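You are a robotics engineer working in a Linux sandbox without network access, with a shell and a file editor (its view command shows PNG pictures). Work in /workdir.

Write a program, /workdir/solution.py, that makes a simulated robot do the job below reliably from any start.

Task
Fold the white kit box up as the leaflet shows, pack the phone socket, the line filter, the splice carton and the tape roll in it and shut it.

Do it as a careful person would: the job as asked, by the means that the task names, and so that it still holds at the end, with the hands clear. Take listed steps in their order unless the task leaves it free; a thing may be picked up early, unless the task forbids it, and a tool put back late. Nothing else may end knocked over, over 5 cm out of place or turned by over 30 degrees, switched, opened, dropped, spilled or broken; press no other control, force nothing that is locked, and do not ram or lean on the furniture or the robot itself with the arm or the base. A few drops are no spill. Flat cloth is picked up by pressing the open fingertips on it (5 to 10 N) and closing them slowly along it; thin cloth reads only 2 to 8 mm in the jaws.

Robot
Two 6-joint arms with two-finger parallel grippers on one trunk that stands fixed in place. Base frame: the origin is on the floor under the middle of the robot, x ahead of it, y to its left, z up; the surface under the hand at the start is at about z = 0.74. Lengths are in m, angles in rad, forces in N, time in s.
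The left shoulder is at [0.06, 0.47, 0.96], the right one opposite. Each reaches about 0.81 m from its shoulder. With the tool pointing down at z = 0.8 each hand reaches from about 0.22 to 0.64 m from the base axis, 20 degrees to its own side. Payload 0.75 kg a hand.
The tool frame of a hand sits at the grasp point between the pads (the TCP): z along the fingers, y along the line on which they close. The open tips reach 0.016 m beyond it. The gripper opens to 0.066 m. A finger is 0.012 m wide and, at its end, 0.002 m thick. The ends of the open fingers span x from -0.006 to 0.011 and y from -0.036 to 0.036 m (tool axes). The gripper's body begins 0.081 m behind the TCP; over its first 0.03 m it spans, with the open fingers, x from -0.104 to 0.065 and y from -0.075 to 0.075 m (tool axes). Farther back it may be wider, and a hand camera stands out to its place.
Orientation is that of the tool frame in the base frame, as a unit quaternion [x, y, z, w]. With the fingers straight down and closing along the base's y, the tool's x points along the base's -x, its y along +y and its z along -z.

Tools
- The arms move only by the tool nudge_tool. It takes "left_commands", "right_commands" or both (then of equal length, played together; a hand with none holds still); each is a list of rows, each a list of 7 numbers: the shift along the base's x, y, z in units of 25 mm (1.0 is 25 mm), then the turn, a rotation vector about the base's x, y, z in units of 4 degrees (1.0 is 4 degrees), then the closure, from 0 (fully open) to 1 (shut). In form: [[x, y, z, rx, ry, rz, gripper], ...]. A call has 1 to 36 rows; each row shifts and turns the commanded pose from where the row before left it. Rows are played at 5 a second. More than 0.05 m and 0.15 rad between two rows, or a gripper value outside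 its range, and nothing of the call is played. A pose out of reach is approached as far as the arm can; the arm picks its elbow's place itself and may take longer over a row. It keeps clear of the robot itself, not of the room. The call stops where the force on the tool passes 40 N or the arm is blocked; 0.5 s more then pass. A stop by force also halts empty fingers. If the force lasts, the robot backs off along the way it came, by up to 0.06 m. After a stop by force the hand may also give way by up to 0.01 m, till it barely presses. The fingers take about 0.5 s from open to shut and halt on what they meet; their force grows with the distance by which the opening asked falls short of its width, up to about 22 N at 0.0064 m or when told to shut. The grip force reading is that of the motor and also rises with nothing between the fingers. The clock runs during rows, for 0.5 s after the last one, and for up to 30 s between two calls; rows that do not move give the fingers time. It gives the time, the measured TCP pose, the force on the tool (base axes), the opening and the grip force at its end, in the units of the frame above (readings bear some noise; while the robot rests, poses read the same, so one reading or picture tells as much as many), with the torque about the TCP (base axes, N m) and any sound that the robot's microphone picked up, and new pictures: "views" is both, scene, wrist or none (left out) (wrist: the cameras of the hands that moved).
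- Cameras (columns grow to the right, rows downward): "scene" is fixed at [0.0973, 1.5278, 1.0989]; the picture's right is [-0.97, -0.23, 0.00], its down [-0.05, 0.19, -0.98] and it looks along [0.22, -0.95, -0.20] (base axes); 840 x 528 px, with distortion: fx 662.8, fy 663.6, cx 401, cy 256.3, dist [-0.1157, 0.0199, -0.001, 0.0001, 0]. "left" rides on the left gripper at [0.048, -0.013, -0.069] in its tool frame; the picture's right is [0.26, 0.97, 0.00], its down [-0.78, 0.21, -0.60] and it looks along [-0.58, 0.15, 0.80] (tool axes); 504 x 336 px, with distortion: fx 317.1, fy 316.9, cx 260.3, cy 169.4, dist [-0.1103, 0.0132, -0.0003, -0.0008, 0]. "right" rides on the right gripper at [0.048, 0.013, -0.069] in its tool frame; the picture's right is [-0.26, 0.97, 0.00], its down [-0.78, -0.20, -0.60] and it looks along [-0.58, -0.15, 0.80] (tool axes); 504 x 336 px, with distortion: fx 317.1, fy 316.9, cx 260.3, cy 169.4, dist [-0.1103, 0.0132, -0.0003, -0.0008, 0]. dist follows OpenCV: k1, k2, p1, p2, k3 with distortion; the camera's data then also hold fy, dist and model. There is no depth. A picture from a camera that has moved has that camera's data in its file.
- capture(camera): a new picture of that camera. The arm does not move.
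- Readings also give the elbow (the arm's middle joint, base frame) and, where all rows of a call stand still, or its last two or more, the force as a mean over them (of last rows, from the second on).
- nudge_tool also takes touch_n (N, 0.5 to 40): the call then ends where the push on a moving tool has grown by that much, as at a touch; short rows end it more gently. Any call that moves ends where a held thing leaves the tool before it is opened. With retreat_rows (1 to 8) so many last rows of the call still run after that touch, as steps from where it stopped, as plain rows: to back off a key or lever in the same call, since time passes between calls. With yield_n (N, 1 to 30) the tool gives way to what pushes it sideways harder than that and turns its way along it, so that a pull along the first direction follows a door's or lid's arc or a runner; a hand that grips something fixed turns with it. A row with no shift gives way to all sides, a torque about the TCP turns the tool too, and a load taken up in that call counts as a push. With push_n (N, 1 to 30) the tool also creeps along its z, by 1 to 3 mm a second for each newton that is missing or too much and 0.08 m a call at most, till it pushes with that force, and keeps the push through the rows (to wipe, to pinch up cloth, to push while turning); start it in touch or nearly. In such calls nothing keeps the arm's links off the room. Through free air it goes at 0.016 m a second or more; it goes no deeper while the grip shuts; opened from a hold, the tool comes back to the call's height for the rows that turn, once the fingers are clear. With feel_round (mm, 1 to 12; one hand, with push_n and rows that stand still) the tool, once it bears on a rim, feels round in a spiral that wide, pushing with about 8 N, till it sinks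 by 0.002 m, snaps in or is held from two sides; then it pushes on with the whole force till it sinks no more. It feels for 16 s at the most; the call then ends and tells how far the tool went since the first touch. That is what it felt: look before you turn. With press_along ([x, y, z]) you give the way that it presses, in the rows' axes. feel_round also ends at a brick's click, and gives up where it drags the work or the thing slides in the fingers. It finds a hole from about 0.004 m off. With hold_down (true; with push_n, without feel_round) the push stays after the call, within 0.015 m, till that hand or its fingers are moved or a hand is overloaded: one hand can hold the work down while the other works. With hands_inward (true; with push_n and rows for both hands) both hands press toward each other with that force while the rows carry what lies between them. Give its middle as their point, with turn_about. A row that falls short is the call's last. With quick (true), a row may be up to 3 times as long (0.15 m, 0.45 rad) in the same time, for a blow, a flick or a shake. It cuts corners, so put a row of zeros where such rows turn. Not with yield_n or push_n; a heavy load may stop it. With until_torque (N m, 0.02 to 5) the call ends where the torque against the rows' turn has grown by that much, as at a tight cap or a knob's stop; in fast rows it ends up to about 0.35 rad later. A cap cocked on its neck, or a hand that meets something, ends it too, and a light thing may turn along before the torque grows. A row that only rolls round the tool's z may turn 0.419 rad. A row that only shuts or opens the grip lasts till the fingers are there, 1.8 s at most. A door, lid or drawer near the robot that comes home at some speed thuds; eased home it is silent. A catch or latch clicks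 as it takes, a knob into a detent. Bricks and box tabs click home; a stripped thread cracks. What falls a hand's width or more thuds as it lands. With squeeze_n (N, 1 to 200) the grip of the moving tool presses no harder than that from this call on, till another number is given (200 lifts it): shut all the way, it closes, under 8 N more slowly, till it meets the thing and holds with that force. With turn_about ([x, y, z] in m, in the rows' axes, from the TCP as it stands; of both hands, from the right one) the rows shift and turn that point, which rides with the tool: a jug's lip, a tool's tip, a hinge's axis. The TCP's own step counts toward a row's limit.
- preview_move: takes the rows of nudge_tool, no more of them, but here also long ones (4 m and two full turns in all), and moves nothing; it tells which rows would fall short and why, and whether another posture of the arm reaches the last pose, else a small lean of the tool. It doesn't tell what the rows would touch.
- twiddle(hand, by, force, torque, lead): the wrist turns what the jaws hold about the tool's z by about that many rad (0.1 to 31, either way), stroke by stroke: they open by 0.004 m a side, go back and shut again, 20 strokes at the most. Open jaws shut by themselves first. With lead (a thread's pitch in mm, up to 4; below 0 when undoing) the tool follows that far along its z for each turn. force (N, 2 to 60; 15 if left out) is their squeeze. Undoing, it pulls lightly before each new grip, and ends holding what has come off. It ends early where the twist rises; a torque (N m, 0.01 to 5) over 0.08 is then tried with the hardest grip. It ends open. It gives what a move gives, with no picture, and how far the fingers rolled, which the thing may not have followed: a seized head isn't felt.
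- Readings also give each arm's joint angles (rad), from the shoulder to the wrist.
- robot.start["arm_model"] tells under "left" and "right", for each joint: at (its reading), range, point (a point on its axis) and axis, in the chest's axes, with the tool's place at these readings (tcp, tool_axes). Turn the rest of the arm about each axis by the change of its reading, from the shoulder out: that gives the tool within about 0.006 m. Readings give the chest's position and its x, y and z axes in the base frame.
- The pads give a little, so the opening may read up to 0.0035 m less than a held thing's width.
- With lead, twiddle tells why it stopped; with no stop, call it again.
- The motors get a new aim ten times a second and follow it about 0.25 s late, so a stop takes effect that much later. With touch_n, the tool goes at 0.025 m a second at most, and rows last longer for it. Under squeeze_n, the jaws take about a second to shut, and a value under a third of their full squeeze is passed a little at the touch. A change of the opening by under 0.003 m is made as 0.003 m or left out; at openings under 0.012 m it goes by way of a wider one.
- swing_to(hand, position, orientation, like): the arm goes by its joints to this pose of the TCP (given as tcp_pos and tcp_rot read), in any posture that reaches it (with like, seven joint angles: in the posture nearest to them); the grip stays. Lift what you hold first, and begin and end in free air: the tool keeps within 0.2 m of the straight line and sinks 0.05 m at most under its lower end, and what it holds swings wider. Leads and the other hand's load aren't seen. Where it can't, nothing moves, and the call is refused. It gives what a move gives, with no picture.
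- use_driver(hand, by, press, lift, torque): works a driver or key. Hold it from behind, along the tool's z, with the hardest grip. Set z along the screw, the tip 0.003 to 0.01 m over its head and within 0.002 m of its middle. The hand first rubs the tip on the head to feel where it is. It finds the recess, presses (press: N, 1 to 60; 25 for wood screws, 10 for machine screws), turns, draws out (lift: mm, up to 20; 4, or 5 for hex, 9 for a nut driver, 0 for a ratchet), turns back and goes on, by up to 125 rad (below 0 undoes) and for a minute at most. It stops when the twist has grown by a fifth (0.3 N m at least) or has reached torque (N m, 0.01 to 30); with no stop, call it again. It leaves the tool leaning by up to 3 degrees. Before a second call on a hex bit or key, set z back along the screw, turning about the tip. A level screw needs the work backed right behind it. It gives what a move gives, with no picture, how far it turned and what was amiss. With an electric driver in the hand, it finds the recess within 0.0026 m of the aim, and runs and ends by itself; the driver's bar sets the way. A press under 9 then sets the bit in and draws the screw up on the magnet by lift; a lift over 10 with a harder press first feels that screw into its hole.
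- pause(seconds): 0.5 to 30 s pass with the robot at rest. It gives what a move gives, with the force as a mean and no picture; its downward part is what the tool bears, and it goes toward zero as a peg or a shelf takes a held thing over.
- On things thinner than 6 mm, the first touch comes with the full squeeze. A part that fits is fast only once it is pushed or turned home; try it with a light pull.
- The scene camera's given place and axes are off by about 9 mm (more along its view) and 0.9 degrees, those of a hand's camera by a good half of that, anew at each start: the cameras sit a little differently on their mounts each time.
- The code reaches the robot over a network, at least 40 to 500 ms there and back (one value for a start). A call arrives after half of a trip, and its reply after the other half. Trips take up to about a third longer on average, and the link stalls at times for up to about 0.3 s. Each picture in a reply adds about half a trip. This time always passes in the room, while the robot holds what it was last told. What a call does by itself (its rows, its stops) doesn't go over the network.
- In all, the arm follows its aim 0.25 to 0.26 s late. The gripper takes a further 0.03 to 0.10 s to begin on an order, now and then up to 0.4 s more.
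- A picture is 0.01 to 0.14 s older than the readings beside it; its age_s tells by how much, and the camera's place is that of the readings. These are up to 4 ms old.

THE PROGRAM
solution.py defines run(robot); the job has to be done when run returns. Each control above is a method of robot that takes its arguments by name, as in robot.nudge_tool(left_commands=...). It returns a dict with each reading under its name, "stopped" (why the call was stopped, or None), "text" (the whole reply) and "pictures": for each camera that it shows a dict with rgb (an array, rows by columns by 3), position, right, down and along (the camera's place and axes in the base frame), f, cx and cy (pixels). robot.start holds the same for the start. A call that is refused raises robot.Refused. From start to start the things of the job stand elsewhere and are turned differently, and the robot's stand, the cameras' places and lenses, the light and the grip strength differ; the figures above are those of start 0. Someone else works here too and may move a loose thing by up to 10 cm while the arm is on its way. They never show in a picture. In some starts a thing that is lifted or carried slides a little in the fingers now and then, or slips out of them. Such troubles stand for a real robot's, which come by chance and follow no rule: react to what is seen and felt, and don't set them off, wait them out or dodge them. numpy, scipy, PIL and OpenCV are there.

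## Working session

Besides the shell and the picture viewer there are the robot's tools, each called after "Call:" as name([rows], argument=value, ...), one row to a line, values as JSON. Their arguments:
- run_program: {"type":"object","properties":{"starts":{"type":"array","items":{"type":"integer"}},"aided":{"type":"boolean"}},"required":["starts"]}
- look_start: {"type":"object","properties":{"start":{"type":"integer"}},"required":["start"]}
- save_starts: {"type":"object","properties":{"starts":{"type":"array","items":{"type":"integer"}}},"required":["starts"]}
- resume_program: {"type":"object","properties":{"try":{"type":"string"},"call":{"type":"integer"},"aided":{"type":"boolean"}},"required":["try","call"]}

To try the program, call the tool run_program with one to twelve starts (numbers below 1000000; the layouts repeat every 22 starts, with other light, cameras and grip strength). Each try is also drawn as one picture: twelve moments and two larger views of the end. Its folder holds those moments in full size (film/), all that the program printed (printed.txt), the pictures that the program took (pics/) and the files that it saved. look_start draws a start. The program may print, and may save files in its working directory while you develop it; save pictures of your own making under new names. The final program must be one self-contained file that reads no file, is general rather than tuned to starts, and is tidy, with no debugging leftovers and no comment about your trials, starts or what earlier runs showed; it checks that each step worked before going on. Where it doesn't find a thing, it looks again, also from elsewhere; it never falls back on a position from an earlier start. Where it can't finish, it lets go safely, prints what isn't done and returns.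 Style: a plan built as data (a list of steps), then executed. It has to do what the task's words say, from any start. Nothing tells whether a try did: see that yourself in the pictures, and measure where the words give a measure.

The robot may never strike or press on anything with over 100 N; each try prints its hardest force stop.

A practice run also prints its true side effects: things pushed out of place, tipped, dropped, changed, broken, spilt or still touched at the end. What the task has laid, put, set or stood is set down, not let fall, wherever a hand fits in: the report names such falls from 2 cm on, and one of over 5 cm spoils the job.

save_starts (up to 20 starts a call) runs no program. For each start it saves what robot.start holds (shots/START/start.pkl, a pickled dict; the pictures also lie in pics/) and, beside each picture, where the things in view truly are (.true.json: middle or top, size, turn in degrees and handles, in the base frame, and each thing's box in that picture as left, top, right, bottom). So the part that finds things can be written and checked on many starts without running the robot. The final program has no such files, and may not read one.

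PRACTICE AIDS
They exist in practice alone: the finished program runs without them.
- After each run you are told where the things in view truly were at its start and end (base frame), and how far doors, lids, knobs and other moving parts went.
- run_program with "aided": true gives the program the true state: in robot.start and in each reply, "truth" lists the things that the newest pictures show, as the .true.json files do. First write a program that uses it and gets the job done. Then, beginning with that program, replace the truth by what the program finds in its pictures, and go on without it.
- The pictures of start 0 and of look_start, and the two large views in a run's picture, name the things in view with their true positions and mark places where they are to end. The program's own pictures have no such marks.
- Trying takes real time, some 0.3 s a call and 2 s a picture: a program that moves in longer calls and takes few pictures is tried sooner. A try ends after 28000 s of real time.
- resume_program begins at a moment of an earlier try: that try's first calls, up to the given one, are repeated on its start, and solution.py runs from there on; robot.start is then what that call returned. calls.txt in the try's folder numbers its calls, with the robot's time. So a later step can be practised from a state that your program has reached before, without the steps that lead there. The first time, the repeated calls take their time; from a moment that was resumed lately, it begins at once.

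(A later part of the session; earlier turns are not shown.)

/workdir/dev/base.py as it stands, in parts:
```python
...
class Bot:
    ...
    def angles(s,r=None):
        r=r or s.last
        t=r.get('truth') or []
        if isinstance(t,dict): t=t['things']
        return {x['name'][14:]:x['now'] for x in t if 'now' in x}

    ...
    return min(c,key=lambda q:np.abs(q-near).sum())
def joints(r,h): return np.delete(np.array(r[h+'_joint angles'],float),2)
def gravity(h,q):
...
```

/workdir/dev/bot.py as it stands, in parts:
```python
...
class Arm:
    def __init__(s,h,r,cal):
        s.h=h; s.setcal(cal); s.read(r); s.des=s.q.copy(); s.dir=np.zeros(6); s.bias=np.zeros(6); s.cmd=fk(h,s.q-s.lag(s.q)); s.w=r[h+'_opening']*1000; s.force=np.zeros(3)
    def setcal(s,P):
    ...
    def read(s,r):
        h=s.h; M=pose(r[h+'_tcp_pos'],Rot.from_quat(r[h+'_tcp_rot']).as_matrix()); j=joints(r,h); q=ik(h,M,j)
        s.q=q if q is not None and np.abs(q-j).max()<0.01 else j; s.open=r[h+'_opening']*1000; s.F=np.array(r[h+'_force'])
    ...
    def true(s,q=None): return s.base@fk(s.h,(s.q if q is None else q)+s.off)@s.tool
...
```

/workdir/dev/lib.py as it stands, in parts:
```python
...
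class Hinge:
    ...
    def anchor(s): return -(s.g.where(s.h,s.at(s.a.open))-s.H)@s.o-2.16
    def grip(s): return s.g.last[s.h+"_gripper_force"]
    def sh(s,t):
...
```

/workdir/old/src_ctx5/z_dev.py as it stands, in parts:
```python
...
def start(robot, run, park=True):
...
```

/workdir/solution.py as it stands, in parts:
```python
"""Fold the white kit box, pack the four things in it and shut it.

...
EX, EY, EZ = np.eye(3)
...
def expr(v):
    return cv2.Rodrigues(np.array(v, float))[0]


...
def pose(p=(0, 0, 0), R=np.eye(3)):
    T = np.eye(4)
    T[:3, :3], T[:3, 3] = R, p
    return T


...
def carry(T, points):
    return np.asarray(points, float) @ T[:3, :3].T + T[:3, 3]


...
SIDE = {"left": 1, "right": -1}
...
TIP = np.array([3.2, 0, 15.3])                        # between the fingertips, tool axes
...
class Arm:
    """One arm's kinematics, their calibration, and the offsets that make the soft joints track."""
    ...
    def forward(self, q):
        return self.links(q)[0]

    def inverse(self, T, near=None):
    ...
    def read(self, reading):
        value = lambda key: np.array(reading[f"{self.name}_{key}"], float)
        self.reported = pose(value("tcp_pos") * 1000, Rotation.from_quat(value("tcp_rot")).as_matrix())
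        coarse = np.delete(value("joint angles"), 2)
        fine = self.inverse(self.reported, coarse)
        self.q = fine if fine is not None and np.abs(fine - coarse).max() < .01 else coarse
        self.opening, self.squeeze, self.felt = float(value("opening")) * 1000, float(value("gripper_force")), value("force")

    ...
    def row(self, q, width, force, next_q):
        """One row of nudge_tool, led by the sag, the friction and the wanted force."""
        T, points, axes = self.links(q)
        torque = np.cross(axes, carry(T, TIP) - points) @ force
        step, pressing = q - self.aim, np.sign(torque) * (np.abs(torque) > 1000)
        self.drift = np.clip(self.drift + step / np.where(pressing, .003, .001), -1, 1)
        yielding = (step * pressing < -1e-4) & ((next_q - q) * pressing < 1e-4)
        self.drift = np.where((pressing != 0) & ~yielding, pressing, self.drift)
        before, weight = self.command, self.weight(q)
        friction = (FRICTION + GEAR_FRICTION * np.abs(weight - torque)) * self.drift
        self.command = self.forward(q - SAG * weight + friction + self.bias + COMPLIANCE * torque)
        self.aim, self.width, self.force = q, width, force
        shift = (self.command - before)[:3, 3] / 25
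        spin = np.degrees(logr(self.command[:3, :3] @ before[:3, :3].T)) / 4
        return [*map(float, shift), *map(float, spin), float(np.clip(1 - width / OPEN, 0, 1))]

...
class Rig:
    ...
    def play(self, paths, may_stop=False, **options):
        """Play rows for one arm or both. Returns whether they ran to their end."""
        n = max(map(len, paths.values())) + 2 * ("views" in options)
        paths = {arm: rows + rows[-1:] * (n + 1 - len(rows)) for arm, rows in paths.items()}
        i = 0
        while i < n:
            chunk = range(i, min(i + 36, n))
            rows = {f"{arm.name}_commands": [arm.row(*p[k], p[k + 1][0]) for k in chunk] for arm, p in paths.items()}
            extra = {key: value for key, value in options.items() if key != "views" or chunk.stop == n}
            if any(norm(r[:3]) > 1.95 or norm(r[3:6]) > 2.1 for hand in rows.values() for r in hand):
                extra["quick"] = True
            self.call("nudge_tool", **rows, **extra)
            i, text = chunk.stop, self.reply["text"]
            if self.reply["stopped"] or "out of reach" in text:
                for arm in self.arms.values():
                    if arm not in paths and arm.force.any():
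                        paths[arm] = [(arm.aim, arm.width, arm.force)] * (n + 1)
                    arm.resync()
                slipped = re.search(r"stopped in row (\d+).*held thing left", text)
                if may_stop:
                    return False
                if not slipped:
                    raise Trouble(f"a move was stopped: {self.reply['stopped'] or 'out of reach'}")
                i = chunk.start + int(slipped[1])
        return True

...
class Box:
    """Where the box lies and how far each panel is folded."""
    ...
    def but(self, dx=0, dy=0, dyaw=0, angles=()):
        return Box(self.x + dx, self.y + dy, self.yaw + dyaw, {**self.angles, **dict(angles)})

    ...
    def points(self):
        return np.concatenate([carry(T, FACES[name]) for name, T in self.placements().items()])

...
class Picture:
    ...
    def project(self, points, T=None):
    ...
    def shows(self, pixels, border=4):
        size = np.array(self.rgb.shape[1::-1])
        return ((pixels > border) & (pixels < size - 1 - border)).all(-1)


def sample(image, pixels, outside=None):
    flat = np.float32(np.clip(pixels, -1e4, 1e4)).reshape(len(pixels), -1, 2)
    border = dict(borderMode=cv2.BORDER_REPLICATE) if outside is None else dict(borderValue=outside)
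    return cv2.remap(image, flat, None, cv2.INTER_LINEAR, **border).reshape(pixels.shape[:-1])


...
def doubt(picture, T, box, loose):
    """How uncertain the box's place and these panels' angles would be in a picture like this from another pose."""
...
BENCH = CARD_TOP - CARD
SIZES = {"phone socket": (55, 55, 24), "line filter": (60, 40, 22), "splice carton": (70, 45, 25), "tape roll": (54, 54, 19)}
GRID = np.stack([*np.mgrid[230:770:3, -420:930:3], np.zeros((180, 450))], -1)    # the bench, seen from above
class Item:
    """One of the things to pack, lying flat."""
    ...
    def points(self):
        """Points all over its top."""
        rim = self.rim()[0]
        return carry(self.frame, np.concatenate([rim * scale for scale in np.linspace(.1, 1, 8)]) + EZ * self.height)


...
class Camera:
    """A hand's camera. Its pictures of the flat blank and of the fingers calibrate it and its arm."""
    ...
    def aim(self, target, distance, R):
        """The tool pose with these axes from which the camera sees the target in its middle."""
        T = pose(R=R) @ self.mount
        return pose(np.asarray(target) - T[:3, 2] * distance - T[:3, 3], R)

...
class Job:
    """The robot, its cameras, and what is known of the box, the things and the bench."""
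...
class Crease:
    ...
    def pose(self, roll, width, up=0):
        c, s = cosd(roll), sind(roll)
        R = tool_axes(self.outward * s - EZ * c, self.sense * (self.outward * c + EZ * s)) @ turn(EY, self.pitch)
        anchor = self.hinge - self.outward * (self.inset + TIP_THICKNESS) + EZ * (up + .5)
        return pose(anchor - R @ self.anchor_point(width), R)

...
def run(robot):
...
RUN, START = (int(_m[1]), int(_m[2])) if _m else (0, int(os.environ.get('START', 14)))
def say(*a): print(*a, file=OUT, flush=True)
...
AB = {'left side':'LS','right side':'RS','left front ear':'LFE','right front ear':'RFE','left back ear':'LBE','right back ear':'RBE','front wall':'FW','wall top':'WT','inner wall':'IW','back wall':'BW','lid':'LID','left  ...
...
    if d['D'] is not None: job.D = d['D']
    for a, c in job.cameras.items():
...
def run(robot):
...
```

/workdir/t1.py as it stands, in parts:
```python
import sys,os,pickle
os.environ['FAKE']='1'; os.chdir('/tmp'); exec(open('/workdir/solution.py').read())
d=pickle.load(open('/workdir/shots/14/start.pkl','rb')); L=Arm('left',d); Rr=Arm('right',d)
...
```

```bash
    rig.travel(arm, above.pose, above.width, squeeze_n=FULL_SQUEEZE)
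    job.touch("front wall", "wall top", between=(-4, 86))
    rig.move(arm, before, Via())
    rig.settle(arm)
    rig.move(arm, *stroke[:3], step=6)
    rig.move(arm, *stroke[3:-3], Via(), step=9)
    rig.move(arm, *stroke[-3:])


def front_wall_up(job):
    if job.angle("front wall") > 14:
        return True
    if crease(job, "inner wall", 5, 0, in_place=True):
        with holding_floor(job) as arm:
            scoop(job, arm, [(36, 50, -165, 24), (36, 62, -145, 48), (36, 66, -123, 62), (36, 66, -145, 50), (36, 66, -185, 46)])
            job.assume({"front wall": 26})


def inner_wall_creased(job):
    """With the front wall pinned down, the inner wall is bent over on its own creases."""
    if job.angle("wall top") > 45:
        return True
    with holding(job, job.left, [0, -106, .5], 50, 18, 8) as arm:
        scoop(job, arm, [(40, 42, -172, 24), (44, 44, -155, 32), (46, 44, -138, 32), (48, 44, -127, 26),
                         (44, 50, -160, 34), (40, 60, -200, 42)])
        job.assume({"front wall": 9, "wall top": 60})


def roll_inner_wall(job, arm):
    """The outer finger raises the front wall and backs it; the inner one rocks the inner wall over the ears and down."""
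    rig = job.rig
    stages = dict(
        above=[(45, 66, -205, 45)],
        under=[(45, 66, -175, 12), (45, 66, -158, 3.5), (45, 66, -138, 3.5), (45, 66, -132, 12)],
        rise=[(46, 66, -128, 27), (52, 66, -119, 36), (58, 66, -106, 39)],
        upright=[(60, 66, -92, 41)],
        narrow=[(60, 46, -92, 41)],
        level=[(40, 45, -93, 41), (26, 41, -94, 40), (12, 35, -95.5, 40)],
        ease=[(30, 42, -96, 40), (58, 48, -96, 40), (58, 66, -97, 40), (58, 66, -105, 39)],
        down=[(10, 33, -96, 33), (8, 26, -96, 24), (4, 23, -96, 13), (0, 22, -97, 7)],
        home=[(0, 4, -94.5, 7)],
        off=[(0, 30, -107, 30), (0, 30, -107, 85)])
    vias = iter(across_front(job, arm, -10, sum(stages.values(), [])))
    stages = {name: [next(vias) for _ in path] for name, path in stages.items()}
    rig.travel(arm, stages["above"][0].pose, OPEN, squeeze_n=FULL_SQUEEZE)
    job.touch("front wall", "wall top", between=(-4, 180))
    for name in ("under", "rise", "upright", "narrow", "level", "ease", "upright", "narrow", "level", "down"):
        rig.move(arm, *stages[name], Via(), step=7, spin=.07)
    if arm.miss()[2] < 15:
        click_tabs(job, arm, stages["home"][0].pose)
    rig.move(arm, Via(force=EZ * 0, rows=2), Via(width=30, rows=2), *stages["off"], squeeze_n=FULL_SQUEEZE)


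def click_tabs(job, arm, low):
    """Pinch the double wall shut at its foot, ease the tabs into their slots, then grip it at the top and press them home."""
    rig, across = job.rig, job.box.frame[:3, 0]
    loosen = lambda: Via(width=12, force=EZ * 0, rows=2)
    for x in (0, 45, -30):
        at = pose(across * x) @ low
        moves = [([Via(at, 0, rows=5), Via(rows=3), loosen(), Via(rows=2)], FULL_SQUEEZE),
                 ([Via(width=0, rows=3), Via(rows=5), Via(force=-EZ * 12, rows=2), Via(rows=3)], 6),
                 ([loosen(), pose(EZ * 36) @ at, Via(width=0, rows=3), Via(rows=2), Via(force=-EZ * 14, rows=2), Via(rows=3)], FULL_SQUEEZE),
                 ([Via(force=-EZ * 24, rows=2), Via(rows=3)], FULL_SQUEEZE)]
        if x:
            rig.move(arm, loosen(), pose(EZ * 36) @ at, at)
        for vias, squeeze in moves:
            rig.move(arm, *vias, squeeze_n=squeeze)
            if rig.clicks >= 2:
                return


def inner_wall_rolled(job):
    if job.rig.clicks >= 2:
        rolled = {"front wall": 90, "wall top": 87, "inner wall": 93}
        job.unsure = {}
        job.assume({**rolled, **{f"{side} {panel}": 90 for side in SIDE for panel in ("side", "front ear")}})
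        return True
    job.look()
    with holding_floor(job) as arm:
        roll_inner_wall(job, arm)


def back_wall_up(job):
    """Pinch a wing and take the lid up till the back wall stands. Let go, the wall stays a little raised."""
    if job.angle("back wall") > 12:
        return True
    rig, box = job.rig, job.box
    with holding_front_wall(job) as arm:
        def at(wall, lid, up=0):
            T = box.but(angles={"back wall": wall, "lid": lid}).placements()["lid"]
            lean = np.interp(wall + lid, [0, 20, 100], [8, 8, -48])
            return placed(carry(T, [-87.5, 212, 26 + up]), box.frame[:3, :3] @ pitched(arm, lean))
        rig.travel(arm, at(0, 0, 70), 40, squeeze_n=FULL_SQUEEZE)
        job.touch("back wall", between=(-2, 70))
        job.touch("lid", between=(-12, 30))
        rig.move(arm, at(0, 0), Via(), Via(width=0, rows=4), Via(rows=2))
        rising = [at(wall, np.interp(wall, [0, 20, 90], [0, 10, 16])) for wall in range(14, 85, 10)]
        rig.move(arm, *rising, Via(), step=14)
        rig.move(arm, *rising[:0:-1], at(24, 0), Via(), Via(width=40, rows=3), at(24, 0, 65))
        job.assume({"back wall": 19})


def on_outside(box, panel, along, lid, flap=0):
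    """A point on the lid's or the flap's outer face (box axes) when the back wall stands, and the face's inward normal."""
    T = inv(box.frame) @ box.but(angles={"back wall": 90, "lid": lid, "lid flap": flap}).placements()[panel]
    return carry(T, [0, PANELS[panel].hinge + along, -CARD]), T[:3, 2]


def lid_shut(job):
    """The left hand raises the lid, lowers it with one finger and backs the box with the other. The right tucks the flap in."""
    if job.angle("lid") > 84 and job.angle("back wall") > 80:
        return True
    rig, box, arm, helper = job.rig, job.box, job.left, job.right
    rest, R = box.angles["back wall"] + .78 * box.angles["lid"], pitched(helper, 45)
    arc = lambda radius, angle: ([0, 94.6 + radius * cosd(angle), radius * sind(angle)], 48, 4)
    on_lid = lambda along, lid, roll, width: (on_outside(box, "lid", along, lid)[0], roll, width)
    backing = lambda dy, dz=0: box.frame @ corner([0, -96.1 + dy, 38 + dz], R, -1)

    def hooked(lid):
        point = on_outside(box, "lid", 62, lid)[0]
        return point, np.degrees(np.arctan2(point[2] - 43, 96.2 - point[1])), np.hypot(point[2] - 43, 96.2 - point[1]) - 1

    def behind(way, point, roll, width):
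        hand = leaning(-EY, roll, way[0])
        tips = np.array(point) - hand[:, 1] * (width / 2 + 1) + EZ * abs(sind(way[0])) * TIP_WIDTH / 2
        return Via(box.frame @ placed(tips, flipped(hand) if way[1] else hand), min(width, OPEN))

    def on_flap(along, lid, flap):
        point, normal = on_outside(box, "lid flap", along, lid, flap)
        return box.frame @ corner(point, R, np.clip(10 * R[:, 0] @ normal, -1, 1))
    raising = [arc(300, rest + 12), arc(275, rest - 8), arc(215, rest - 7),
               *[arc(np.interp(a, [20, 84], [208, 188]), a) for a in np.linspace(rest, 85, 8)],
               ([0, 104, 88], 48, 10), ([0, 96, 60], 48, 20)]
    lowering = [on_lid(8, 4, 48, 24), on_lid(24, 17, 48, 40), on_lid(28, 32, 46, 54), on_lid(34, 46, 44, 64),
                on_lid(48, 54, 42, 66), hooked(61), hooked(70)]
    ways = [(pitch, flip) for pitch in (0, 12, -12, 20, -20) for flip in (False, True)]
    way = arm.easiest(ways, lambda way: [behind(way, *point).pose for point in raising + lowering + [hooked(92)]])
    rig.travel(arm, behind(way, *raising[0]).pose, 4, squeeze_n=FULL_SQUEEZE)
    rig.travel(helper, backing(-25, 60), 56, squeeze_n=FULL_SQUEEZE)
    job.touch("back wall", "lid")
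    rig.move(helper, backing(-15), backing(0), Via())
    rig.move(arm, *[behind(way, *point) for point in raising[1:-2]])
    rig.move(arm, *[behind(way, *point) for point in raising[-2:]], step=14)
    rig.move(arm, *[behind(way, *point) for point in lowering], Via(), step=7)
    rig.settle(arm)
    inward = box.frame[:3, 1] * 2
    rig.move(helper, backing(-38, 10), backing(-40, 70), on_flap(31, 70, 42), on_flap(31, 70, 55))
    pushing = [Via(on_flap(30, 70, angle), force=inward, rows=2) for angle in (70, 85, 100, 115)]
    rig.play({helper: helper.path(pushing + [Via(rows=2)]), arm: arm.path([Via(force=-inward, rows=4)])})
    rig.play({arm: arm.path([behind(way, *hooked(81))._replace(rows=6), Via(rows=2)]),
              helper: helper.path([Via(on_flap(24, 78, 110), rows=6)])})
    T = helper.true_pose(helper.aim)
    rig.play({helper: helper.path([Via(pose([0, -15, 6]) @ T, force=EZ * 0, rows=2), pose([0, -80, 60]) @ T]),
              arm: arm.path([Via(force=EZ * 0, rows=2)])})
    rig.move(arm, behind(way, *hooked(91))._replace(rows=5), Via(force=-EZ * 4, rows=2), Via(rows=3))
    T = arm.true_pose(arm.aim)
    rig.move(arm, Via(pose([0, 6, 5]) @ T, force=EZ * 0, rows=2), pose([0, 12, 120]) @ T)
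    job.assume({"back wall": 89, "lid": 92, "lid flap": 88})
E
sed -i 's/^from contextlib import suppress/from contextlib import contextmanager, suppress/' src/a_motion.py
cat > src/f_pack.py <<'E'


# ---------------------------------------------------------------- moving the things

# Where each thing goes in the box, and where the right hand puts things down for the left (box axes).
SLOTS = {"phone socket": (31, -38), "line filter": (-39, -38), "splice carton": (38, 42), "tape roll": (-31, 42)}
HANDOVER = (-50, -170)
INSIDE = np.array([82, 82])    # how far from the floor's middle a thing may reach, clear of the wings and the flap

# A way to move a thing: the tool's pose where it takes it, the thing as it lies in the jaws, their span, and its goal.
Transfer = namedtuple("Transfer", "pose item span goal")


def hand_points(width):
    """Points on the fingers, the camera and the gripper's body, in tool axes."""
    fingers = [(x, s * (width / 2 + y), TIP[2] - d) for s in (1, -1) for d in range(0, 72, 4)
               for x in (-1.6 - .37 * d, TIP[0], 8.1 + .2 * d) for y in (RECESS * d, TIP_THICKNESS + .44 * d)]
    camera = [(x, y, -66) for x in (35, 50, 65) for y in range(-30, 31, 10)]
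    return np.array(fingers + camera + [(x, y, -81) for x in range(-104, 66, 13) for y in range(-75, 76, 15)], float)


def headroom(heights, points):
    return (points[:, 2] - BENCH - heights[cells(points)]).min()


def within_reach(arm, T):
    """Whether the arm gets there and a little higher, and keeps off the robot's body."""
    return min(carry(T, TIP)[0] - 10, carry(T, -EZ * 130)[0]) > 235 and arm.room([T, pose(EZ * 45) @ T]) > .02


def grasps(arm, item, heights):
    """The ways in which the hand can take a thing, the plainest first: the tool's pose, the thing in the jaws, their span."""
    quarters = {0: 0, 90: 0 if item.length == item.width else 150} if item.length < OPEN - 4 else {0: 0}
    leeway = 10 if item.width > 50 else 24
    turns = [(q + skew, cost + 2 * abs(skew), item.length if q else item.width) for q, cost in quarters.items()
             for skew in ([0] if cost else np.linspace(-leeway, leeway, 7))]
    turns = [(a, 0, item.width) for a in range(0, 180, 15)] if item.round else turns
    ways = product(turns, (0, 8, -8), (0, -12, 12, -24, 24, -34, -45), (0, 180))
    for (angle, _, span), roll, pitch, flip in sorted(ways, key=lambda way: way[0][1] + 4 * abs(way[1]) + abs(way[2])):
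        held = Item(item.name, item.x, item.y, item.yaw + (angle + 45) % 90 - 45)
        R = leaning(turn(EZ, item.yaw + angle + flip) @ EY, roll, pitch)
        T = placed([item.x, item.y, BENCH + 5.5 + OPEN / 2 * abs(sind(roll)) + TIP_WIDTH / 2 * abs(sind(pitch))], R)
        if within_reach(arm, T) and headroom(heights, carry(T, hand_points(min(span + 22, OPEN)))) > 2:
            yield T, held, span


def carrying(move, heights):
    """The tool's poses along the way of a transfer, each as low as what lies beneath allows."""
    A, B = move.item, move.goal
    hold, spin = inv(A.frame) @ move.pose, (B.yaw - A.yaw + 180) % 360 - 180
    shares = np.linspace(0, 1, 2 + int(max(np.hypot(B.x - A.x, B.y - A.y) / 18, abs(spin) / 6)))
    items = [Item(A.name, A.x + (B.x - A.x) * t, A.y + (B.y - A.y) * t, A.yaw + spin * t) for t in shares]
    wide, hand = cv2.dilate(heights, square(13)), hand_points(move.span)
    lifts = [14 - min(headroom(wide, item.points() - EZ * item.height), headroom(wide, carry(item.frame @ hold, hand))) for item in items]
    return [pose(EZ * max(lifts[max(k - 1, 0):k + 2])) @ item.frame @ hold for k, item in enumerate(items)]


def plan_transfer(job, arm, item, places):
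    """The plainest way to take a thing to one of these places (x, y, turns), the earlier the better; or None."""
    heights, best = job.heights(without=item.name), (np.inf, None)
    for rank, (T, held, span) in enumerate(islice(grasps(arm, item, heights), 24)):
        hold, hand = inv(held.frame) @ T, hand_points(span + 8)
        for order, (x, y, turns) in enumerate(places):
            if rank + order >= best[0]:
                break
            yaws = np.add(turns, 0 if not item.round else held.yaw - heading(T))
            for yaw in sorted(yaws, key=lambda yaw: -cosd(yaw - held.yaw)):
                move = Transfer(T, held, span, Item(item.name, x, y, yaw))
                U = move.goal.frame @ hold
                if (within_reach(arm, U) and headroom(heights, carry(U, hand)) > 1 and heights[cells(move.goal.points())].max() < 4
                        and arm.room([T, *carrying(move, heights), U]) > .02):
                    best = (rank + order, move)
                    break
    return best[1]


def places_in_box(job, item):
    """Places on the box's floor, the thing's own slot first."""
    offsets = sorted(product(range(-120, 121, 4), repeat=2), key=norm)
    slots = [slot for slot in np.add(SLOTS[item.name], offsets) if (np.abs(slot) + [item.width / 2, item.length / 2] < INSIDE).all()]
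    room = cv2.dilate(job.heights(without=item.name), square(3))
    spots = [Item(item.name, *carry(job.box.frame, [*slot, 0])[:2], job.box.yaw + 90) for slot in slots]
    turns = job.box.yaw + np.array([90, 270, 0, 180][:4 if item.length == item.width else 2])
    return [(spot.x, spot.y, turns) for spot in spots if room[cells(spot.points())].max() < 4][:150]


def places_on_bench(job, item, allowed, near):
    """Bare places with room for a hand around them, the nearest first."""
    free = (distance_from(~job.bare) > 42) & (distance_from(job.heights(without=item.name) > 0) > 60) & allowed
    spots = GRID[::4, ::4][free[::4, ::4] & (GRID[::4, ::4, 0] > 310)]
    return [(x, y, np.arange(0, 360, 30)) for x, y, _ in sorted(spots, key=lambda spot: norm(spot[:2] - near))[:120]]


def transfer(job, arm, name, places_for):
    """Look at a thing from just over it, pick it up and set it down elsewhere. Returns False if the hand has no way to."""
    rig, item = job.rig, job.items[name]
    move = plan_transfer(job, arm, item, places_for(item))
    if not move:
        return False
    heights = job.heights()
    over = move.pose @ pose([20, 0, -90])
    over = pose(EZ * max(0, 30 - headroom(cv2.dilate(heights, square(13)), carry(over, hand_points(OPEN))))) @ over
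    if not job.note_item(job.picture_from(arm, over), name):
        job.lose(name, item.frame[:3, 3])
        raise Trouble(f"the {name} is not where it was")
    item = job.items[name]
    move = plan_transfer(job, arm, item, places_for(item))
    if not move or norm((move.pose @ pose([20, 0, -90]) - over)[:2, 3]) > 40:
        return True
    holds = lambda: -6 < arm.opening - move.span < 6
    rig.travel(arm, pose(EZ * 45) @ move.pose, min(move.span + 22, OPEN))
    rig.move(arm, pose(EZ * 28) @ move.pose, Via())
    rig.settle(arm, 1.5)
    job.lose(name, item.frame[:3, 3])
    rig.move(arm, move.pose, Via(), step=10)
    if arm.miss()[2] > 7:
        raise Trouble(f"a finger has landed on the {name}")
    rig.move(arm, Via(width=0, rows=4), Via(rows=2))
    if not holds():
        raise Trouble(f"the {name} is not held as planned")
    down = pose(EZ * job.heights()[cells(move.goal.points())].max()) @ move.goal.frame @ inv(move.item.frame) @ move.pose
    arm.bias = np.zeros(6)
    if not rig.move(arm, *carrying(move, job.heights()), Via(), step=18, may_stop=True) or not holds():
        job.lose(name, carry(arm.true_pose(), TIP))
        set_down(job, arm, move)
        raise Trouble(f"the {name} has slipped")
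    job.lose(name, move.goal.frame[:3, 3])
    rig.settle(arm, 2)
    if rig.move(arm, down, Via(), step=10, may_stop=True) and holds():
        job.items[name] = move.goal
    rig.move(arm, Via(width=min(move.span + 8, OPEN), rows=3), Via(rows=1), *carrying(move, job.heights())[-1:], step=14)
    return True


def set_down(job, arm, move):
    """Lower what may still be in the jaws onto what lies beneath, and let it go."""
    T = arm.true_pose()
    if arm.opening > 10:
        foot = carry(T @ inv(move.pose), move.item.points() - EZ * move.item.height)
        job.rig.move(arm, Via(pose(-EZ * max(0, headroom(job.heights(), foot) - 2)) @ T, 0), step=10, may_stop=True)
        job.rig.move(arm, Via(width=min(arm.opening + 10, OPEN), rows=3))


def work_area(job):
    """The distance from where the blank and the fingers that fold it are going to be."""
    flat = [Box(box.x, box.y, box.yaw) for box in (CREASING_PLACE, FOLDING_PLACE)]
    way = [Box(job.box.x, job.box.y, job.box.yaw).toward(CREASING_PLACE, share) for share in (.4, .6, .8)]
    lanes = np.array([np.r_[point, 0] + PANELS[name].outward * (length + d) + np.cross(PANELS[name].outward, EZ) * side
                      for name, (point, length) in CREASES.items() for d in range(0, 45, 3) for side in range(-18, 19, 3)])
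    return distance_from(heights_of(np.concatenate([box.points() for box in flat + way] + [carry(box.frame, lanes) for box in flat])) > 0)


def look_round(job, count):
    for x, y in LOOKOUTS[:count]:
        job.survey(x, y)
    return True


def make_room(job):
    """Put aside the things that lie where the box is to be folded, as far as the calibrated hands can."""
    job.look()
    for name in list(job.lost):
        job.find(name)
    distance = work_area(job)
    in_the_way = [name for name, item in job.items.items() if distance[cells(item.points())].min() < 8]
    aside = lambda item: places_on_bench(job, item, distance > 55, item.frame[:2, 3])
    for further in ([], LOOKOUTS[-2:]) if in_the_way else ():
        for x, y in further:
            job.survey(x, y)
        if any(transfer(job, arm, name, aside) for name in in_the_way for arm in job.calibrated()[::-1]):
            return False
    return True


def pack(job, name):
    """The left hand packs. What it cannot take as it lies is first put where it can."""
    job.look()
    item = job.find(name)
    if (np.abs(carry(inv(job.box.frame), item.points())[:, :2]) < INSIDE + 4).all():
        return True
    if not transfer(job, job.left, name, lambda item: places_in_box(job, item)):
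        handy, point = norm(GRID[..., :2] - job.left.shoulder[:2], axis=2) < 575, carry(job.box.frame, [*HANDOVER, 0])[:2]
        neighbours = sorted(job.items, key=lambda other: norm((job.items[other].frame - item.frame)[:2, 3]))
        for other, arm in product(neighbours[:2], (job.right, job.left)):
            if transfer(job, arm, other, lambda item: places_on_bench(job, item, handy, point)):
                return False
        job.lose(name, item.frame[:3, 3])
E
sed -i 's/^from itertools import product/from itertools import islice, product/' src/a_motion.py
cat > src/g_plan.py <<'E'


# ---------------------------------------------------------------- the plan

# A step's function checks whether its goal is reached and returns True if so; else it makes one attempt.
Step = namedtuple("Step", "goal work arguments attempts", defaults=((), 5))

PLAN = [
    Step("blank found and left hand calibrated", calibrate, ("left", 13), 3),
    Step("left side up", crease, ("left side", 62, 146, True), 12),
    Step("bench looked over", look_round, (1,)),
    Step("way clear for the blank", make_room, (), 10),
    Step("blank in the middle", bring_to, (CREASING_PLACE,)),
    Step("right hand calibrated", calibrate, ("right", 8), 3),
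    Step("things looked for", look_round, (3,)),
    Step("room to fold", make_room, (), 10),
    Step("right side up", crease, ("right side", 75, 152), 16),
    Step("left side upright", crease, ("left side", 75, 152), 8),
    Step("left wing up", crease, ("left lid wing", 84, 174), 16),
    Step("right wing up", crease, ("right lid wing", 84, 174), 16),
    Step("flap up", crease, ("lid flap", 60, 129), 16),
    Step("inner wall's edge raised", crease, ("inner wall", 6.5, 0), 12),
    Step("box in both hands' reach", bring_to, (FOLDING_PLACE,)),
    Step("right front ear in", front_ear_in, ("right",)),
    Step("left front ear in", front_ear_in, ("left",)),
    Step("front wall up", front_wall_up, (), 8),
    Step("inner wall creased", inner_wall_creased),
    Step("inner wall rolled and its tabs home", inner_wall_rolled),
    Step("back ears in", back_ears_in),
    Step("back wall and lid up", back_wall_up),
    *[Step(f"{name} packed", pack, (name,), 12) for name in SIZES],
    Step("lid shut", lid_shut),
]


def reach(job, step):
    """Work at a step till its own check finds it done. Returns whether it did."""
    for job.attempt in range(step.attempts):
        try:
            if step.work(job, *step.arguments):
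                return True
        except Trouble as trouble:
            print(f"{step.goal}: {trouble}")
            job.withdraw()
    return False


def run(robot):
    job = Job(robot)
    steps = list(PLAN)
    while steps and reach(job, steps[0]):
        steps.pop(0)
    job.withdraw()
    print("Not done: " + "; ".join(step.goal for step in steps) if steps else "The box is folded, packed and shut.")
E
python3 - <<'E'
s=open('/workdir/old/src_ctx5/z_dev.py').read()
a=s.index('import os'); b=s.index('SNAP = {}')
head=s[:b]
head=head.replace("r = f(**k); s.log.append((n, k, dict(r, pictures=dict(r.get('pictures') or {})))); s.take(r)","r = f(**k); s.log.append((n, k, dict(r, pictures=dict(r.get('pictures') or {})))); s.take(r); s.hook(n, k, r)")
head=head.replace("    def take(s, r):","    def hook(s, n, k, r): pass\n    def take(s, r):",1)
head=head.replace("say('   !', len(s.log) - 1, ' '.join(x)[:150])","say('   !', OFFSET + len(s.log) - 1, re.sub(r'\\(the readings.*?\\)', '', ' '.join(x))[:130])")
tail='''TRACE = open('trace.txt', 'w'); STATES = {}; OFFSET = 0; FAKE = os.environ.get('FAKE'); RESUME = None; STOP = None; SNAP = ()
import sys
def angles_text(th, only=None): return ' '.join(f"{v}{th[k]['now']:.0f}" for k, v in AB.items() if k in th and abs(th[k]['now']) > 1.5 and (not only or k in only))
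def call_no(job): return OFFSET + len(job.rig.robot.log) - 1
def box_error(job):
    b = true_box(job) if job.box else None
    if b is None or not hasattr(job, 'D'): return b, ''
    E = inv(job.box.frame) @ job.D @ b.frame; th = job.rig.robot.truth
    return b, f"{E[0,3]:.1f},{E[1,3]:.1f},{heading(E):.1f}" + (f" tilt{th['box']['tilt']}" if th['box']['tilt'] > 1 else '')
def trace(job, n, k, r):
    if 'left_tcp_pos' not in r or job.box is None: return
    f = sys._getframe(2); names = []
    while f and len(names) < 2:
        if f.f_code.co_name not in ('g', 'call', 'play', 'move', 'hook', '<lambda>', 'travel', 'wrapped'): names.append(f'{f.f_code.co_name}:{f.f_lineno}')
        f = f.f_back
    t = f"c{call_no(job)} t{r['time_s']:.0f} {' '.join(names)}"; B = inv(job.box.frame)
    for a in job.rig.arms.values():
        if a.name + '_commands' in k or k.get('hand') == a.name:
            a.read(r); t += f" {a.name[0]}{str([round(v) for v in carry(B @ a.true_pose(), TIP)]).replace(' ', '')}e{str([round(v) for v in a.miss()]).replace(' ', '')} w{a.opening:.1f}/{a.width:.0f} g{a.squeeze:.0f} F{norm(a.felt):.0f}"
    print(t, '|', box_error(job)[1], angles_text(job.rig.robot.truth), file=TRACE, flush=True)
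_locate, _look, _note, _plan, _calibrate = locate_box, Job.look, Job.note_item, plan_transfer, calibrate
def locate_box(picture, box, loose, slack):
    job = JOB; picture.share = 0; before = job.box; found, unsure = _locate(picture, box, loose, slack); job.box = found or box
    b, e = box_error(job); job.box = before; th = job.rig.robot.truth
    say(f"  look c{call_no(job)} sh{picture.share:.2f}", 'FAIL' * (not found), e, *[f"{AB[n]}{(found or box).angles[n]:.0f}{'?' * (n in unsure)}" + (f"/{th[n]['now'] + (th['inner wall']['now'] if n == 'wall top' and 'inner wall' in th else 0):.0f}" if n in th else '') for n in loose])
    return found, unsure
def note_item(job, picture, name):
    old = dict(job.items); r = _note(job, picture, name); th = job.rig.robot.truth
    if name in th and hasattr(job, 'D'):
        c = carry(job.D, np.array(th[name]['centre']) * 1000); t = Item(name, c[0], c[1], th[name]['yaw'] + heading(job.D)); px = picture.project(t.points()); vis = (picture.shows(px) & (sample(picture.fingers, px) == 0)).mean()
        if r: i = job.items[name]; say(f"  see c{call_no(job)} {name[:6]} {i.x:.0f},{i.y:.0f} e{np.hypot(i.x - t.x, i.y - t.y):.0f},{0 if i.round else (i.yaw - t.yaw + 45) % 90 - 45:.0f}")
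        elif vis > .9: say(f"  MISS c{call_no(job)} {name[:6]} {t.x:.0f},{t.y:.0f}")
    elif r: i = job.items[name]; say(f"  see c{call_no(job)} {name[:6]} {i.x:.0f},{i.y:.0f}")
    return r
Job.note_item = note_item
def plan_transfer(job, arm, item, places):
    t = time.time(); m = _plan(job, arm, item, places)
    say(f"  plan {arm.name[0]} {item.name[:6]} n{len(places)}", f"tilt{np.degrees(np.arccos(-m.pose[2, 2])):.0f} skew{m.item.yaw - item.yaw:.0f} -> {m.goal.x:.0f},{m.goal.y:.0f}" if m else None, f't{time.time() - t:.0f}' * (time.time() - t > 3)); return m
ARM_KEYS = ('command', 'aim', 'width', 'force', 'drift', 'bias', 'adrift')
def dump(job, k):
    return pickle.dumps(dict(k=k, arms={n: {k: getattr(a, k) for k in ARM_KEYS} for n, a in job.rig.arms.items()}, box=job.box and vars(job.box), clicks=job.rig.clicks, D=getattr(job, 'D', None),
        cams={a.name: (c.values, c.mount, c.tints, c.hidden) for a, c in job.cameras.items()}, items={n: (i.x, i.y, i.yaw) for n, i in job.items.items()}, rest=dict(lost=job.lost, bare=job.bare, stirred=job.stirred, unsure=job.unsure, attempt=job.attempt)))
def load(job, data):
    d = pickle.loads(data); job.box = Box(**d['box']); job.rig.clicks = d['clicks']; vars(job).update(d['rest']); job.items = {n: Item(n, *v) for n, v in d['items'].items()}
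    if d['D'] is not None: job.D = d['D']
    for a, c in job.cameras.items():
        v, c.mount, c.tints, c.hidden = d['cams'][a.name]; c.adopt(v); c.last.fingers = c.hidden; vars(a).update(d['arms'][a.name])
    return d['k']
def logged(k, step):
    def work(job, *a):
        if job.box: STATES[call_no(job)] = dump(job, k)
        if job.attempt == 0: say(f"# {k} {step.goal} c{call_no(job)} t{job.rig.reply['time_s']:.0f}")
        if STOP is not None and k >= STOP: raise KeyboardInterrupt
        try: r = step.work(job, *a)
        except Trouble as e: say(f'  TROUBLE c{call_no(job)}', e); raise
        if k == 0 and true_box(job): job.D = job.box.frame @ inv(true_box(job).frame)
        if step.work is calibrate: c = job.cameras[job.rig.arms[a[0]]]; say('  cal', len(c.views), r1(c.misfits, 0))
        if r and k in SNAP: job.rig.robot.capture(camera='scene')
        return r
    return step._replace(work=work)
_run, _init = run, Job.__init__
def run(robot):
    global OFFSET
    L = Log(robot); t = time.time(); PLAN[:] = [logged(k, s) for k, s in enumerate(PLAN)]
    if RESUME: OFFSET = RESUME[1]; L.start = dict(robot.start, pictures=pickle.load(open(f'/workdir/runs/{RESUME[0]:03d}_start{START}/first.pkl', 'rb')))
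    pickle.dump(L.start['pictures'], open('first.pkl', 'wb'))
    def init(job, robot):
        global JOB
        JOB = job; _init(job, robot); L.hook = lambda n, k, r: trace(job, n, k, r)
        if RESUME:
            for c in job.cameras.values(): c.last.rgb = c.last.rgb
            del PLAN[:load(job, pickle.load(open(f'/workdir/runs/{RESUME[0]:03d}_start{START}/states.pkl', 'rb'))[RESUME[1]])]
    Job.__init__ = init
    try: _run(L)
    except KeyboardInterrupt: pass
    except Exception: say(traceback.format_exc()[-900:])
    finally: pickle.dump(STATES, open('states.pkl', 'wb')); pickle.dump(L.log, open('log.pkl', 'wb')); say('real', round(time.time() - t), 'sim', JOB.rig.reply.get('time_s'), '|', angles_text(L.truth))
'''
open('/workdir/src/z_dev.py','w').write(head+tail)
E
sh m.sh && wc -l solution.py; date
```

```text
1902 solution.py
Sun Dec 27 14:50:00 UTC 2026
```

```bash
cd /workdir && cat > fake.py <<'E'
# kinematic dry run without pictures: python3 fake.py START   (runs solution.py in /tmp/fSTART)
import sys,os,pickle,json,glob
os.environ['START']=sys.argv[1]; os.environ['FAKE']='1'; D_=f'/tmp/f{sys.argv[1]}'; os.makedirs(D_,exist_ok=True); os.chdir(D_); exec(compile(open('/workdir/solution.py').read(),'/workdir/solution.py','exec'))
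TRUE={}
for f in glob.glob(f'/workdir/shots/{START%22}/pics/*.true.json'):
    t=json.load(open(f)); TRUE.update({x['name']:x for x in (t['things'] if isinstance(t,dict) else t)})
WORLD={n:Item(n,TRUE[n]['centre'][0]*1000,TRUE[n]['centre'][1]*1000,TRUE[n]['yaw']) for n in SIZES if n in TRUE}
HID=pickle.load(open('/workdir/runs/033_start14/cal.pkl','rb'))['cams']
def frames():
    f=sys._getframe(1)
    while f: yield f; f=f.f_back
class Fake:
    Refused=type('Refused',(Exception,),{})
    def __init__(s):
        s.d=pickle.load(open(f'/workdir/shots/{START%22}/start.pkl','rb')); s.arm={h:Arm(h,s.d) for h in SIDE}; s.q={h:a.q for h,a in s.arm.items()}; s.T={h:a.forward(a.q) for h,a in s.arm.items()}
        s.shot=s.d.pop('pictures'); s.t=0; s.S={h:200 for h in SIDE}; s.start=dict(s.rep(),pictures=s.shot)
    def rep(s,pics=(),text=''):
        d=dict(s.d,text=text,stopped=None,time_s=s.t)
        for h in SIDE: T=s.arm[h].forward(s.q[h]); d[h+'_tcp_pos']=T[:3,3]/1000; d[h+'_tcp_rot']=Rotation.from_matrix(T[:3,:3]).as_quat(); d[h+'_joint angles']=np.insert(s.q[h],2,0)
        d['pictures']={h:s.shot[h] for h in pics}; return d
    def capture(s,camera): return dict(pictures={camera:s.shot[camera]})
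    def swing_to(s,hand,position,orientation,like): s.q[hand]=np.delete(like,2); s.T[hand]=s.arm[hand].forward(s.q[hand]); s.t+=2; return s.rep()
    def nudge_tool(s,**k):
        moved=[h for h in SIDE if h+'_commands' in k]; F={f.f_code.co_name:f for f in frames()}; who=[n for n in F if n not in('nudge_tool','g','call','play','move','travel')][:2]
        for h in moved:
            a=s.arm[h]; Q=[s.q[h]]; s.S[h]=k.get('squeeze_n',s.S[h]); mine=JOB.rig.arms[h]; low=9e9; near=9e9
            for r in k[h+'_commands']:
                r=np.array(r); T=s.T[h]; T=s.T[h]=pose(T[:3,3]+r[:3]*25,expr(np.radians(r[3:6]*4))@T[:3,:3]); q=a.inverse(T,Q[-1]); assert q is not None,'out of reach'; Q.append(q)
                w=min(66,66*(1-r[6])+8*(s.S[h]<100))
                if 'transfer' in F and w<30: w=F['transfer'].f_locals['move'].span
                s.d[h+'_opening']=w/1000; s.d[h+'_gripper_force']=min(s.S[h],22); tips=carry(T,TIP)
                if tips[2]<830: near=min(near,carry(T,-EZ*130)[0],tips[0]-10)
            s.q[h]=mine.aim.copy(); Q=np.array(Q); v=np.abs(np.diff(Q,axis=0)).max(); m=np.abs(Q[:,4]).min()
            if v>.3 or m<.1 or k.get('quick') or near<205: say(f'   ~ {who} {h} n{len(Q)-1} maxstep {v:.2f} min q4 {m:.2f} near {min(near,999):.0f}',k.get('quick',''))
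        s.t+=.2*len(k[moved[0]+'_commands'])+.8
        if 'transfer' in F and 'down' in F['transfer'].f_locals: m=F['transfer'].f_locals['move']; WORLD[m.goal.name]=m.goal
        return s.rep(moved if k.get('views') else (),'heard: click, click' if 'click_tabs' in F else '')
def _add(c,picture,box,slack): c.views.append(0); c.tints=(.96,.6); return True
def _adj(c,box,free): c.misfits=[]; return box
def _ff(c): c.hidden=HID[c.arm.name][3]
Camera.add_view,Camera.adjust,Camera.find_fingers=_add,_adj,_ff
b=TRUE['white kit box']
def find_blank(job): return Box(b['centre'][0]*1000,b['centre'][1]*1000,b['yaw'])
def locate_box(picture,box,loose,slack):
    d=doubt(picture,picture.pose,box,loose)
    if d>4: say(f'  doubt {d:.1f}',[AB[n] for n in loose])
    return box.but(angles={'wall top':min(box.angles['wall top'],8)} if 'wall top' in loose and len(loose)==1 else {}),{}
def find_item(p,name):
    if name not in WORLD: return None,0
    px=p.project(WORLD[name].points()); return WORLD[name],(p.shows(px)&(sample(p.fingers,px)==0)).mean()*.7
def bare_bench(p):
    px=p.project(GRID+EZ*BENCH); return p.shows(px)&(sample(p.fingers,px)==0)&(GRID[...,0]>280)&(GRID[...,0]<600)&(GRID[...,1]>-300)
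Job.note_item=_note
run(Fake()); print(''.join(l[:170].rstrip()+'\n' for l in open('out.txt')))
E
time python3 fake.py 14
```

```text
tape roll packed: the left hand does not reach [364. -36. 846.]
tape roll packed: the left hand does not reach [364. -36. 846.]
tape roll packed: the left hand does not reach [364. -36. 846.]
tape roll packed: the left hand does not reach [364. -36. 846.]
tape roll packed: the left hand does not reach [364. -36. 846.]
tape roll packed: the left hand does not reach [364. -36. 846.]
tape roll packed: the left hand does not reach [364. -36. 846.]
tape roll packed: the left hand does not reach [364. -36. 846.]
tape roll packed: the left hand does not reach [364. -36. 846.]
tape roll packed: the left hand does not reach [364. -36. 846.]
tape roll packed: the left hand does not reach [364. -36. 846.]
Not done: tape roll packed; lid shut
# 0 blank found and left hand calibrated c0 t0
  cal 13 []
# 1 left side up c17 t61
# 2 bench looked over c40 t117
# 3 way clear for the blank c41 t122
# 4 blank in the middle c41 t122
# 5 right hand calibrated c47 t141
  cal 8 []
# 6 things looked for c58 t185
# 7 room to fold c62 t197
# 8 right side up c62 t197
# 9 left side upright c94 t294
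# 10 left wing up c102 t314
# 11 right wing up c133 t395
# 12 flap up c164 t490
# 13 inner wall's edge raised c187 t549
# 14 box in both hands' reach c195 t570
# 15 right front ear in c201 t584
# 16 left front ear in c211 t618
# 17 front wall up c221 t651
# 18 inner wall creased c232 t684
# 19 inner wall rolled and its tabs home c243 t720
   ! 258 heard: click, click
# 20 back ears in c261 t773
# 21 back wall and lid up c280 t833
# 22 phone socket packed c292 t873
  plan l phone  n150 None
  plan r phone  n120 tilt0 skew0 -> 326,-36
  plan r phone  n120 tilt0 skew0 -> 326,-36
  plan l phone  n150 tilt0 skew0 -> 416,97
  plan l phone  n150 tilt0 skew0 -> 416,97
# 23 line filter packed c310 t917
  plan l line f n150 None
  plan r line f n120 tilt0 skew0 -> 326,-36
  plan r line f n120 tilt0 skew0 -> 326,-36
  plan l line f n150 tilt0 skew0 -> 350,97
  plan l line f n150 tilt0 skew0 -> 350,97
# 24 splice carton packed c328 t963
  plan l splice n120 None
  plan r splice n120 tilt0 skew0 -> 326,-36
  plan r splice n120 tilt0 skew0 -> 326,-36
  plan l splice n120 tilt0 skew0 -> 419,177
  plan l splice n120 tilt0 skew0 -> 419,177
# 25 tape roll packed c346 t1011
  plan l tape r n64 None
  plan r tape r n120 tilt12 skew0 -> 326,-36
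  plan r tape r n120 tilt12 skew0 -> 326,-36
  plan l tape r n64 tilt12 skew0 -> 358,173
  TROUBLE c356 the left hand does not reach [364. -36. 846.]
  plan l tape r n64 tilt12 skew0 -> 358,173
  TROUBLE c357 the left hand does not reach [364. -36. 846.]
  plan l tape r n64 tilt12 skew0 -> 358,173
  TROUBLE c359 the left hand does not reach [364. -36. 846.]
  plan l tape r n64 tilt12 skew0 -> 358,173
  TROUBLE c361 the left hand does not reach [364. -36. 846.]
  plan l tape r n64 tilt12 skew0 -> 358,173
  TROUBLE c363 the left hand does not reach [364. -36. 846.]
  plan l tape r n64 tilt12 skew0 -> 358,173
  TROUBLE c365 the left hand does not reach [364. -36. 846.]
  plan l tape r n64 tilt12 skew0 -> 358,173
  TROUBLE c367 the left hand does not reach [364. -36. 846.]
  plan l tape r n64 tilt12 skew0 -> 358,173
  TROUBLE c369 the left hand does not reach [364. -36. 846.]
  plan l tape r n64 tilt12 skew0 -> 358,173
  TROUBLE c371 the left hand does not reach [364. -36. 846.]
  plan l tape r n64 tilt12 skew0 -> 358,173
  TROUBLE c373 the left hand does not reach [364. -36. 846.]
  plan l tape r n64 tilt12 skew0 -> 358,173
  TROUBLE c375 the left hand does not reach [364. -36. 846.]
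real 40 sim 1103.6000000000001 |

real	0m40.711s
user	0m39.960s
sys	0m0.329s
```

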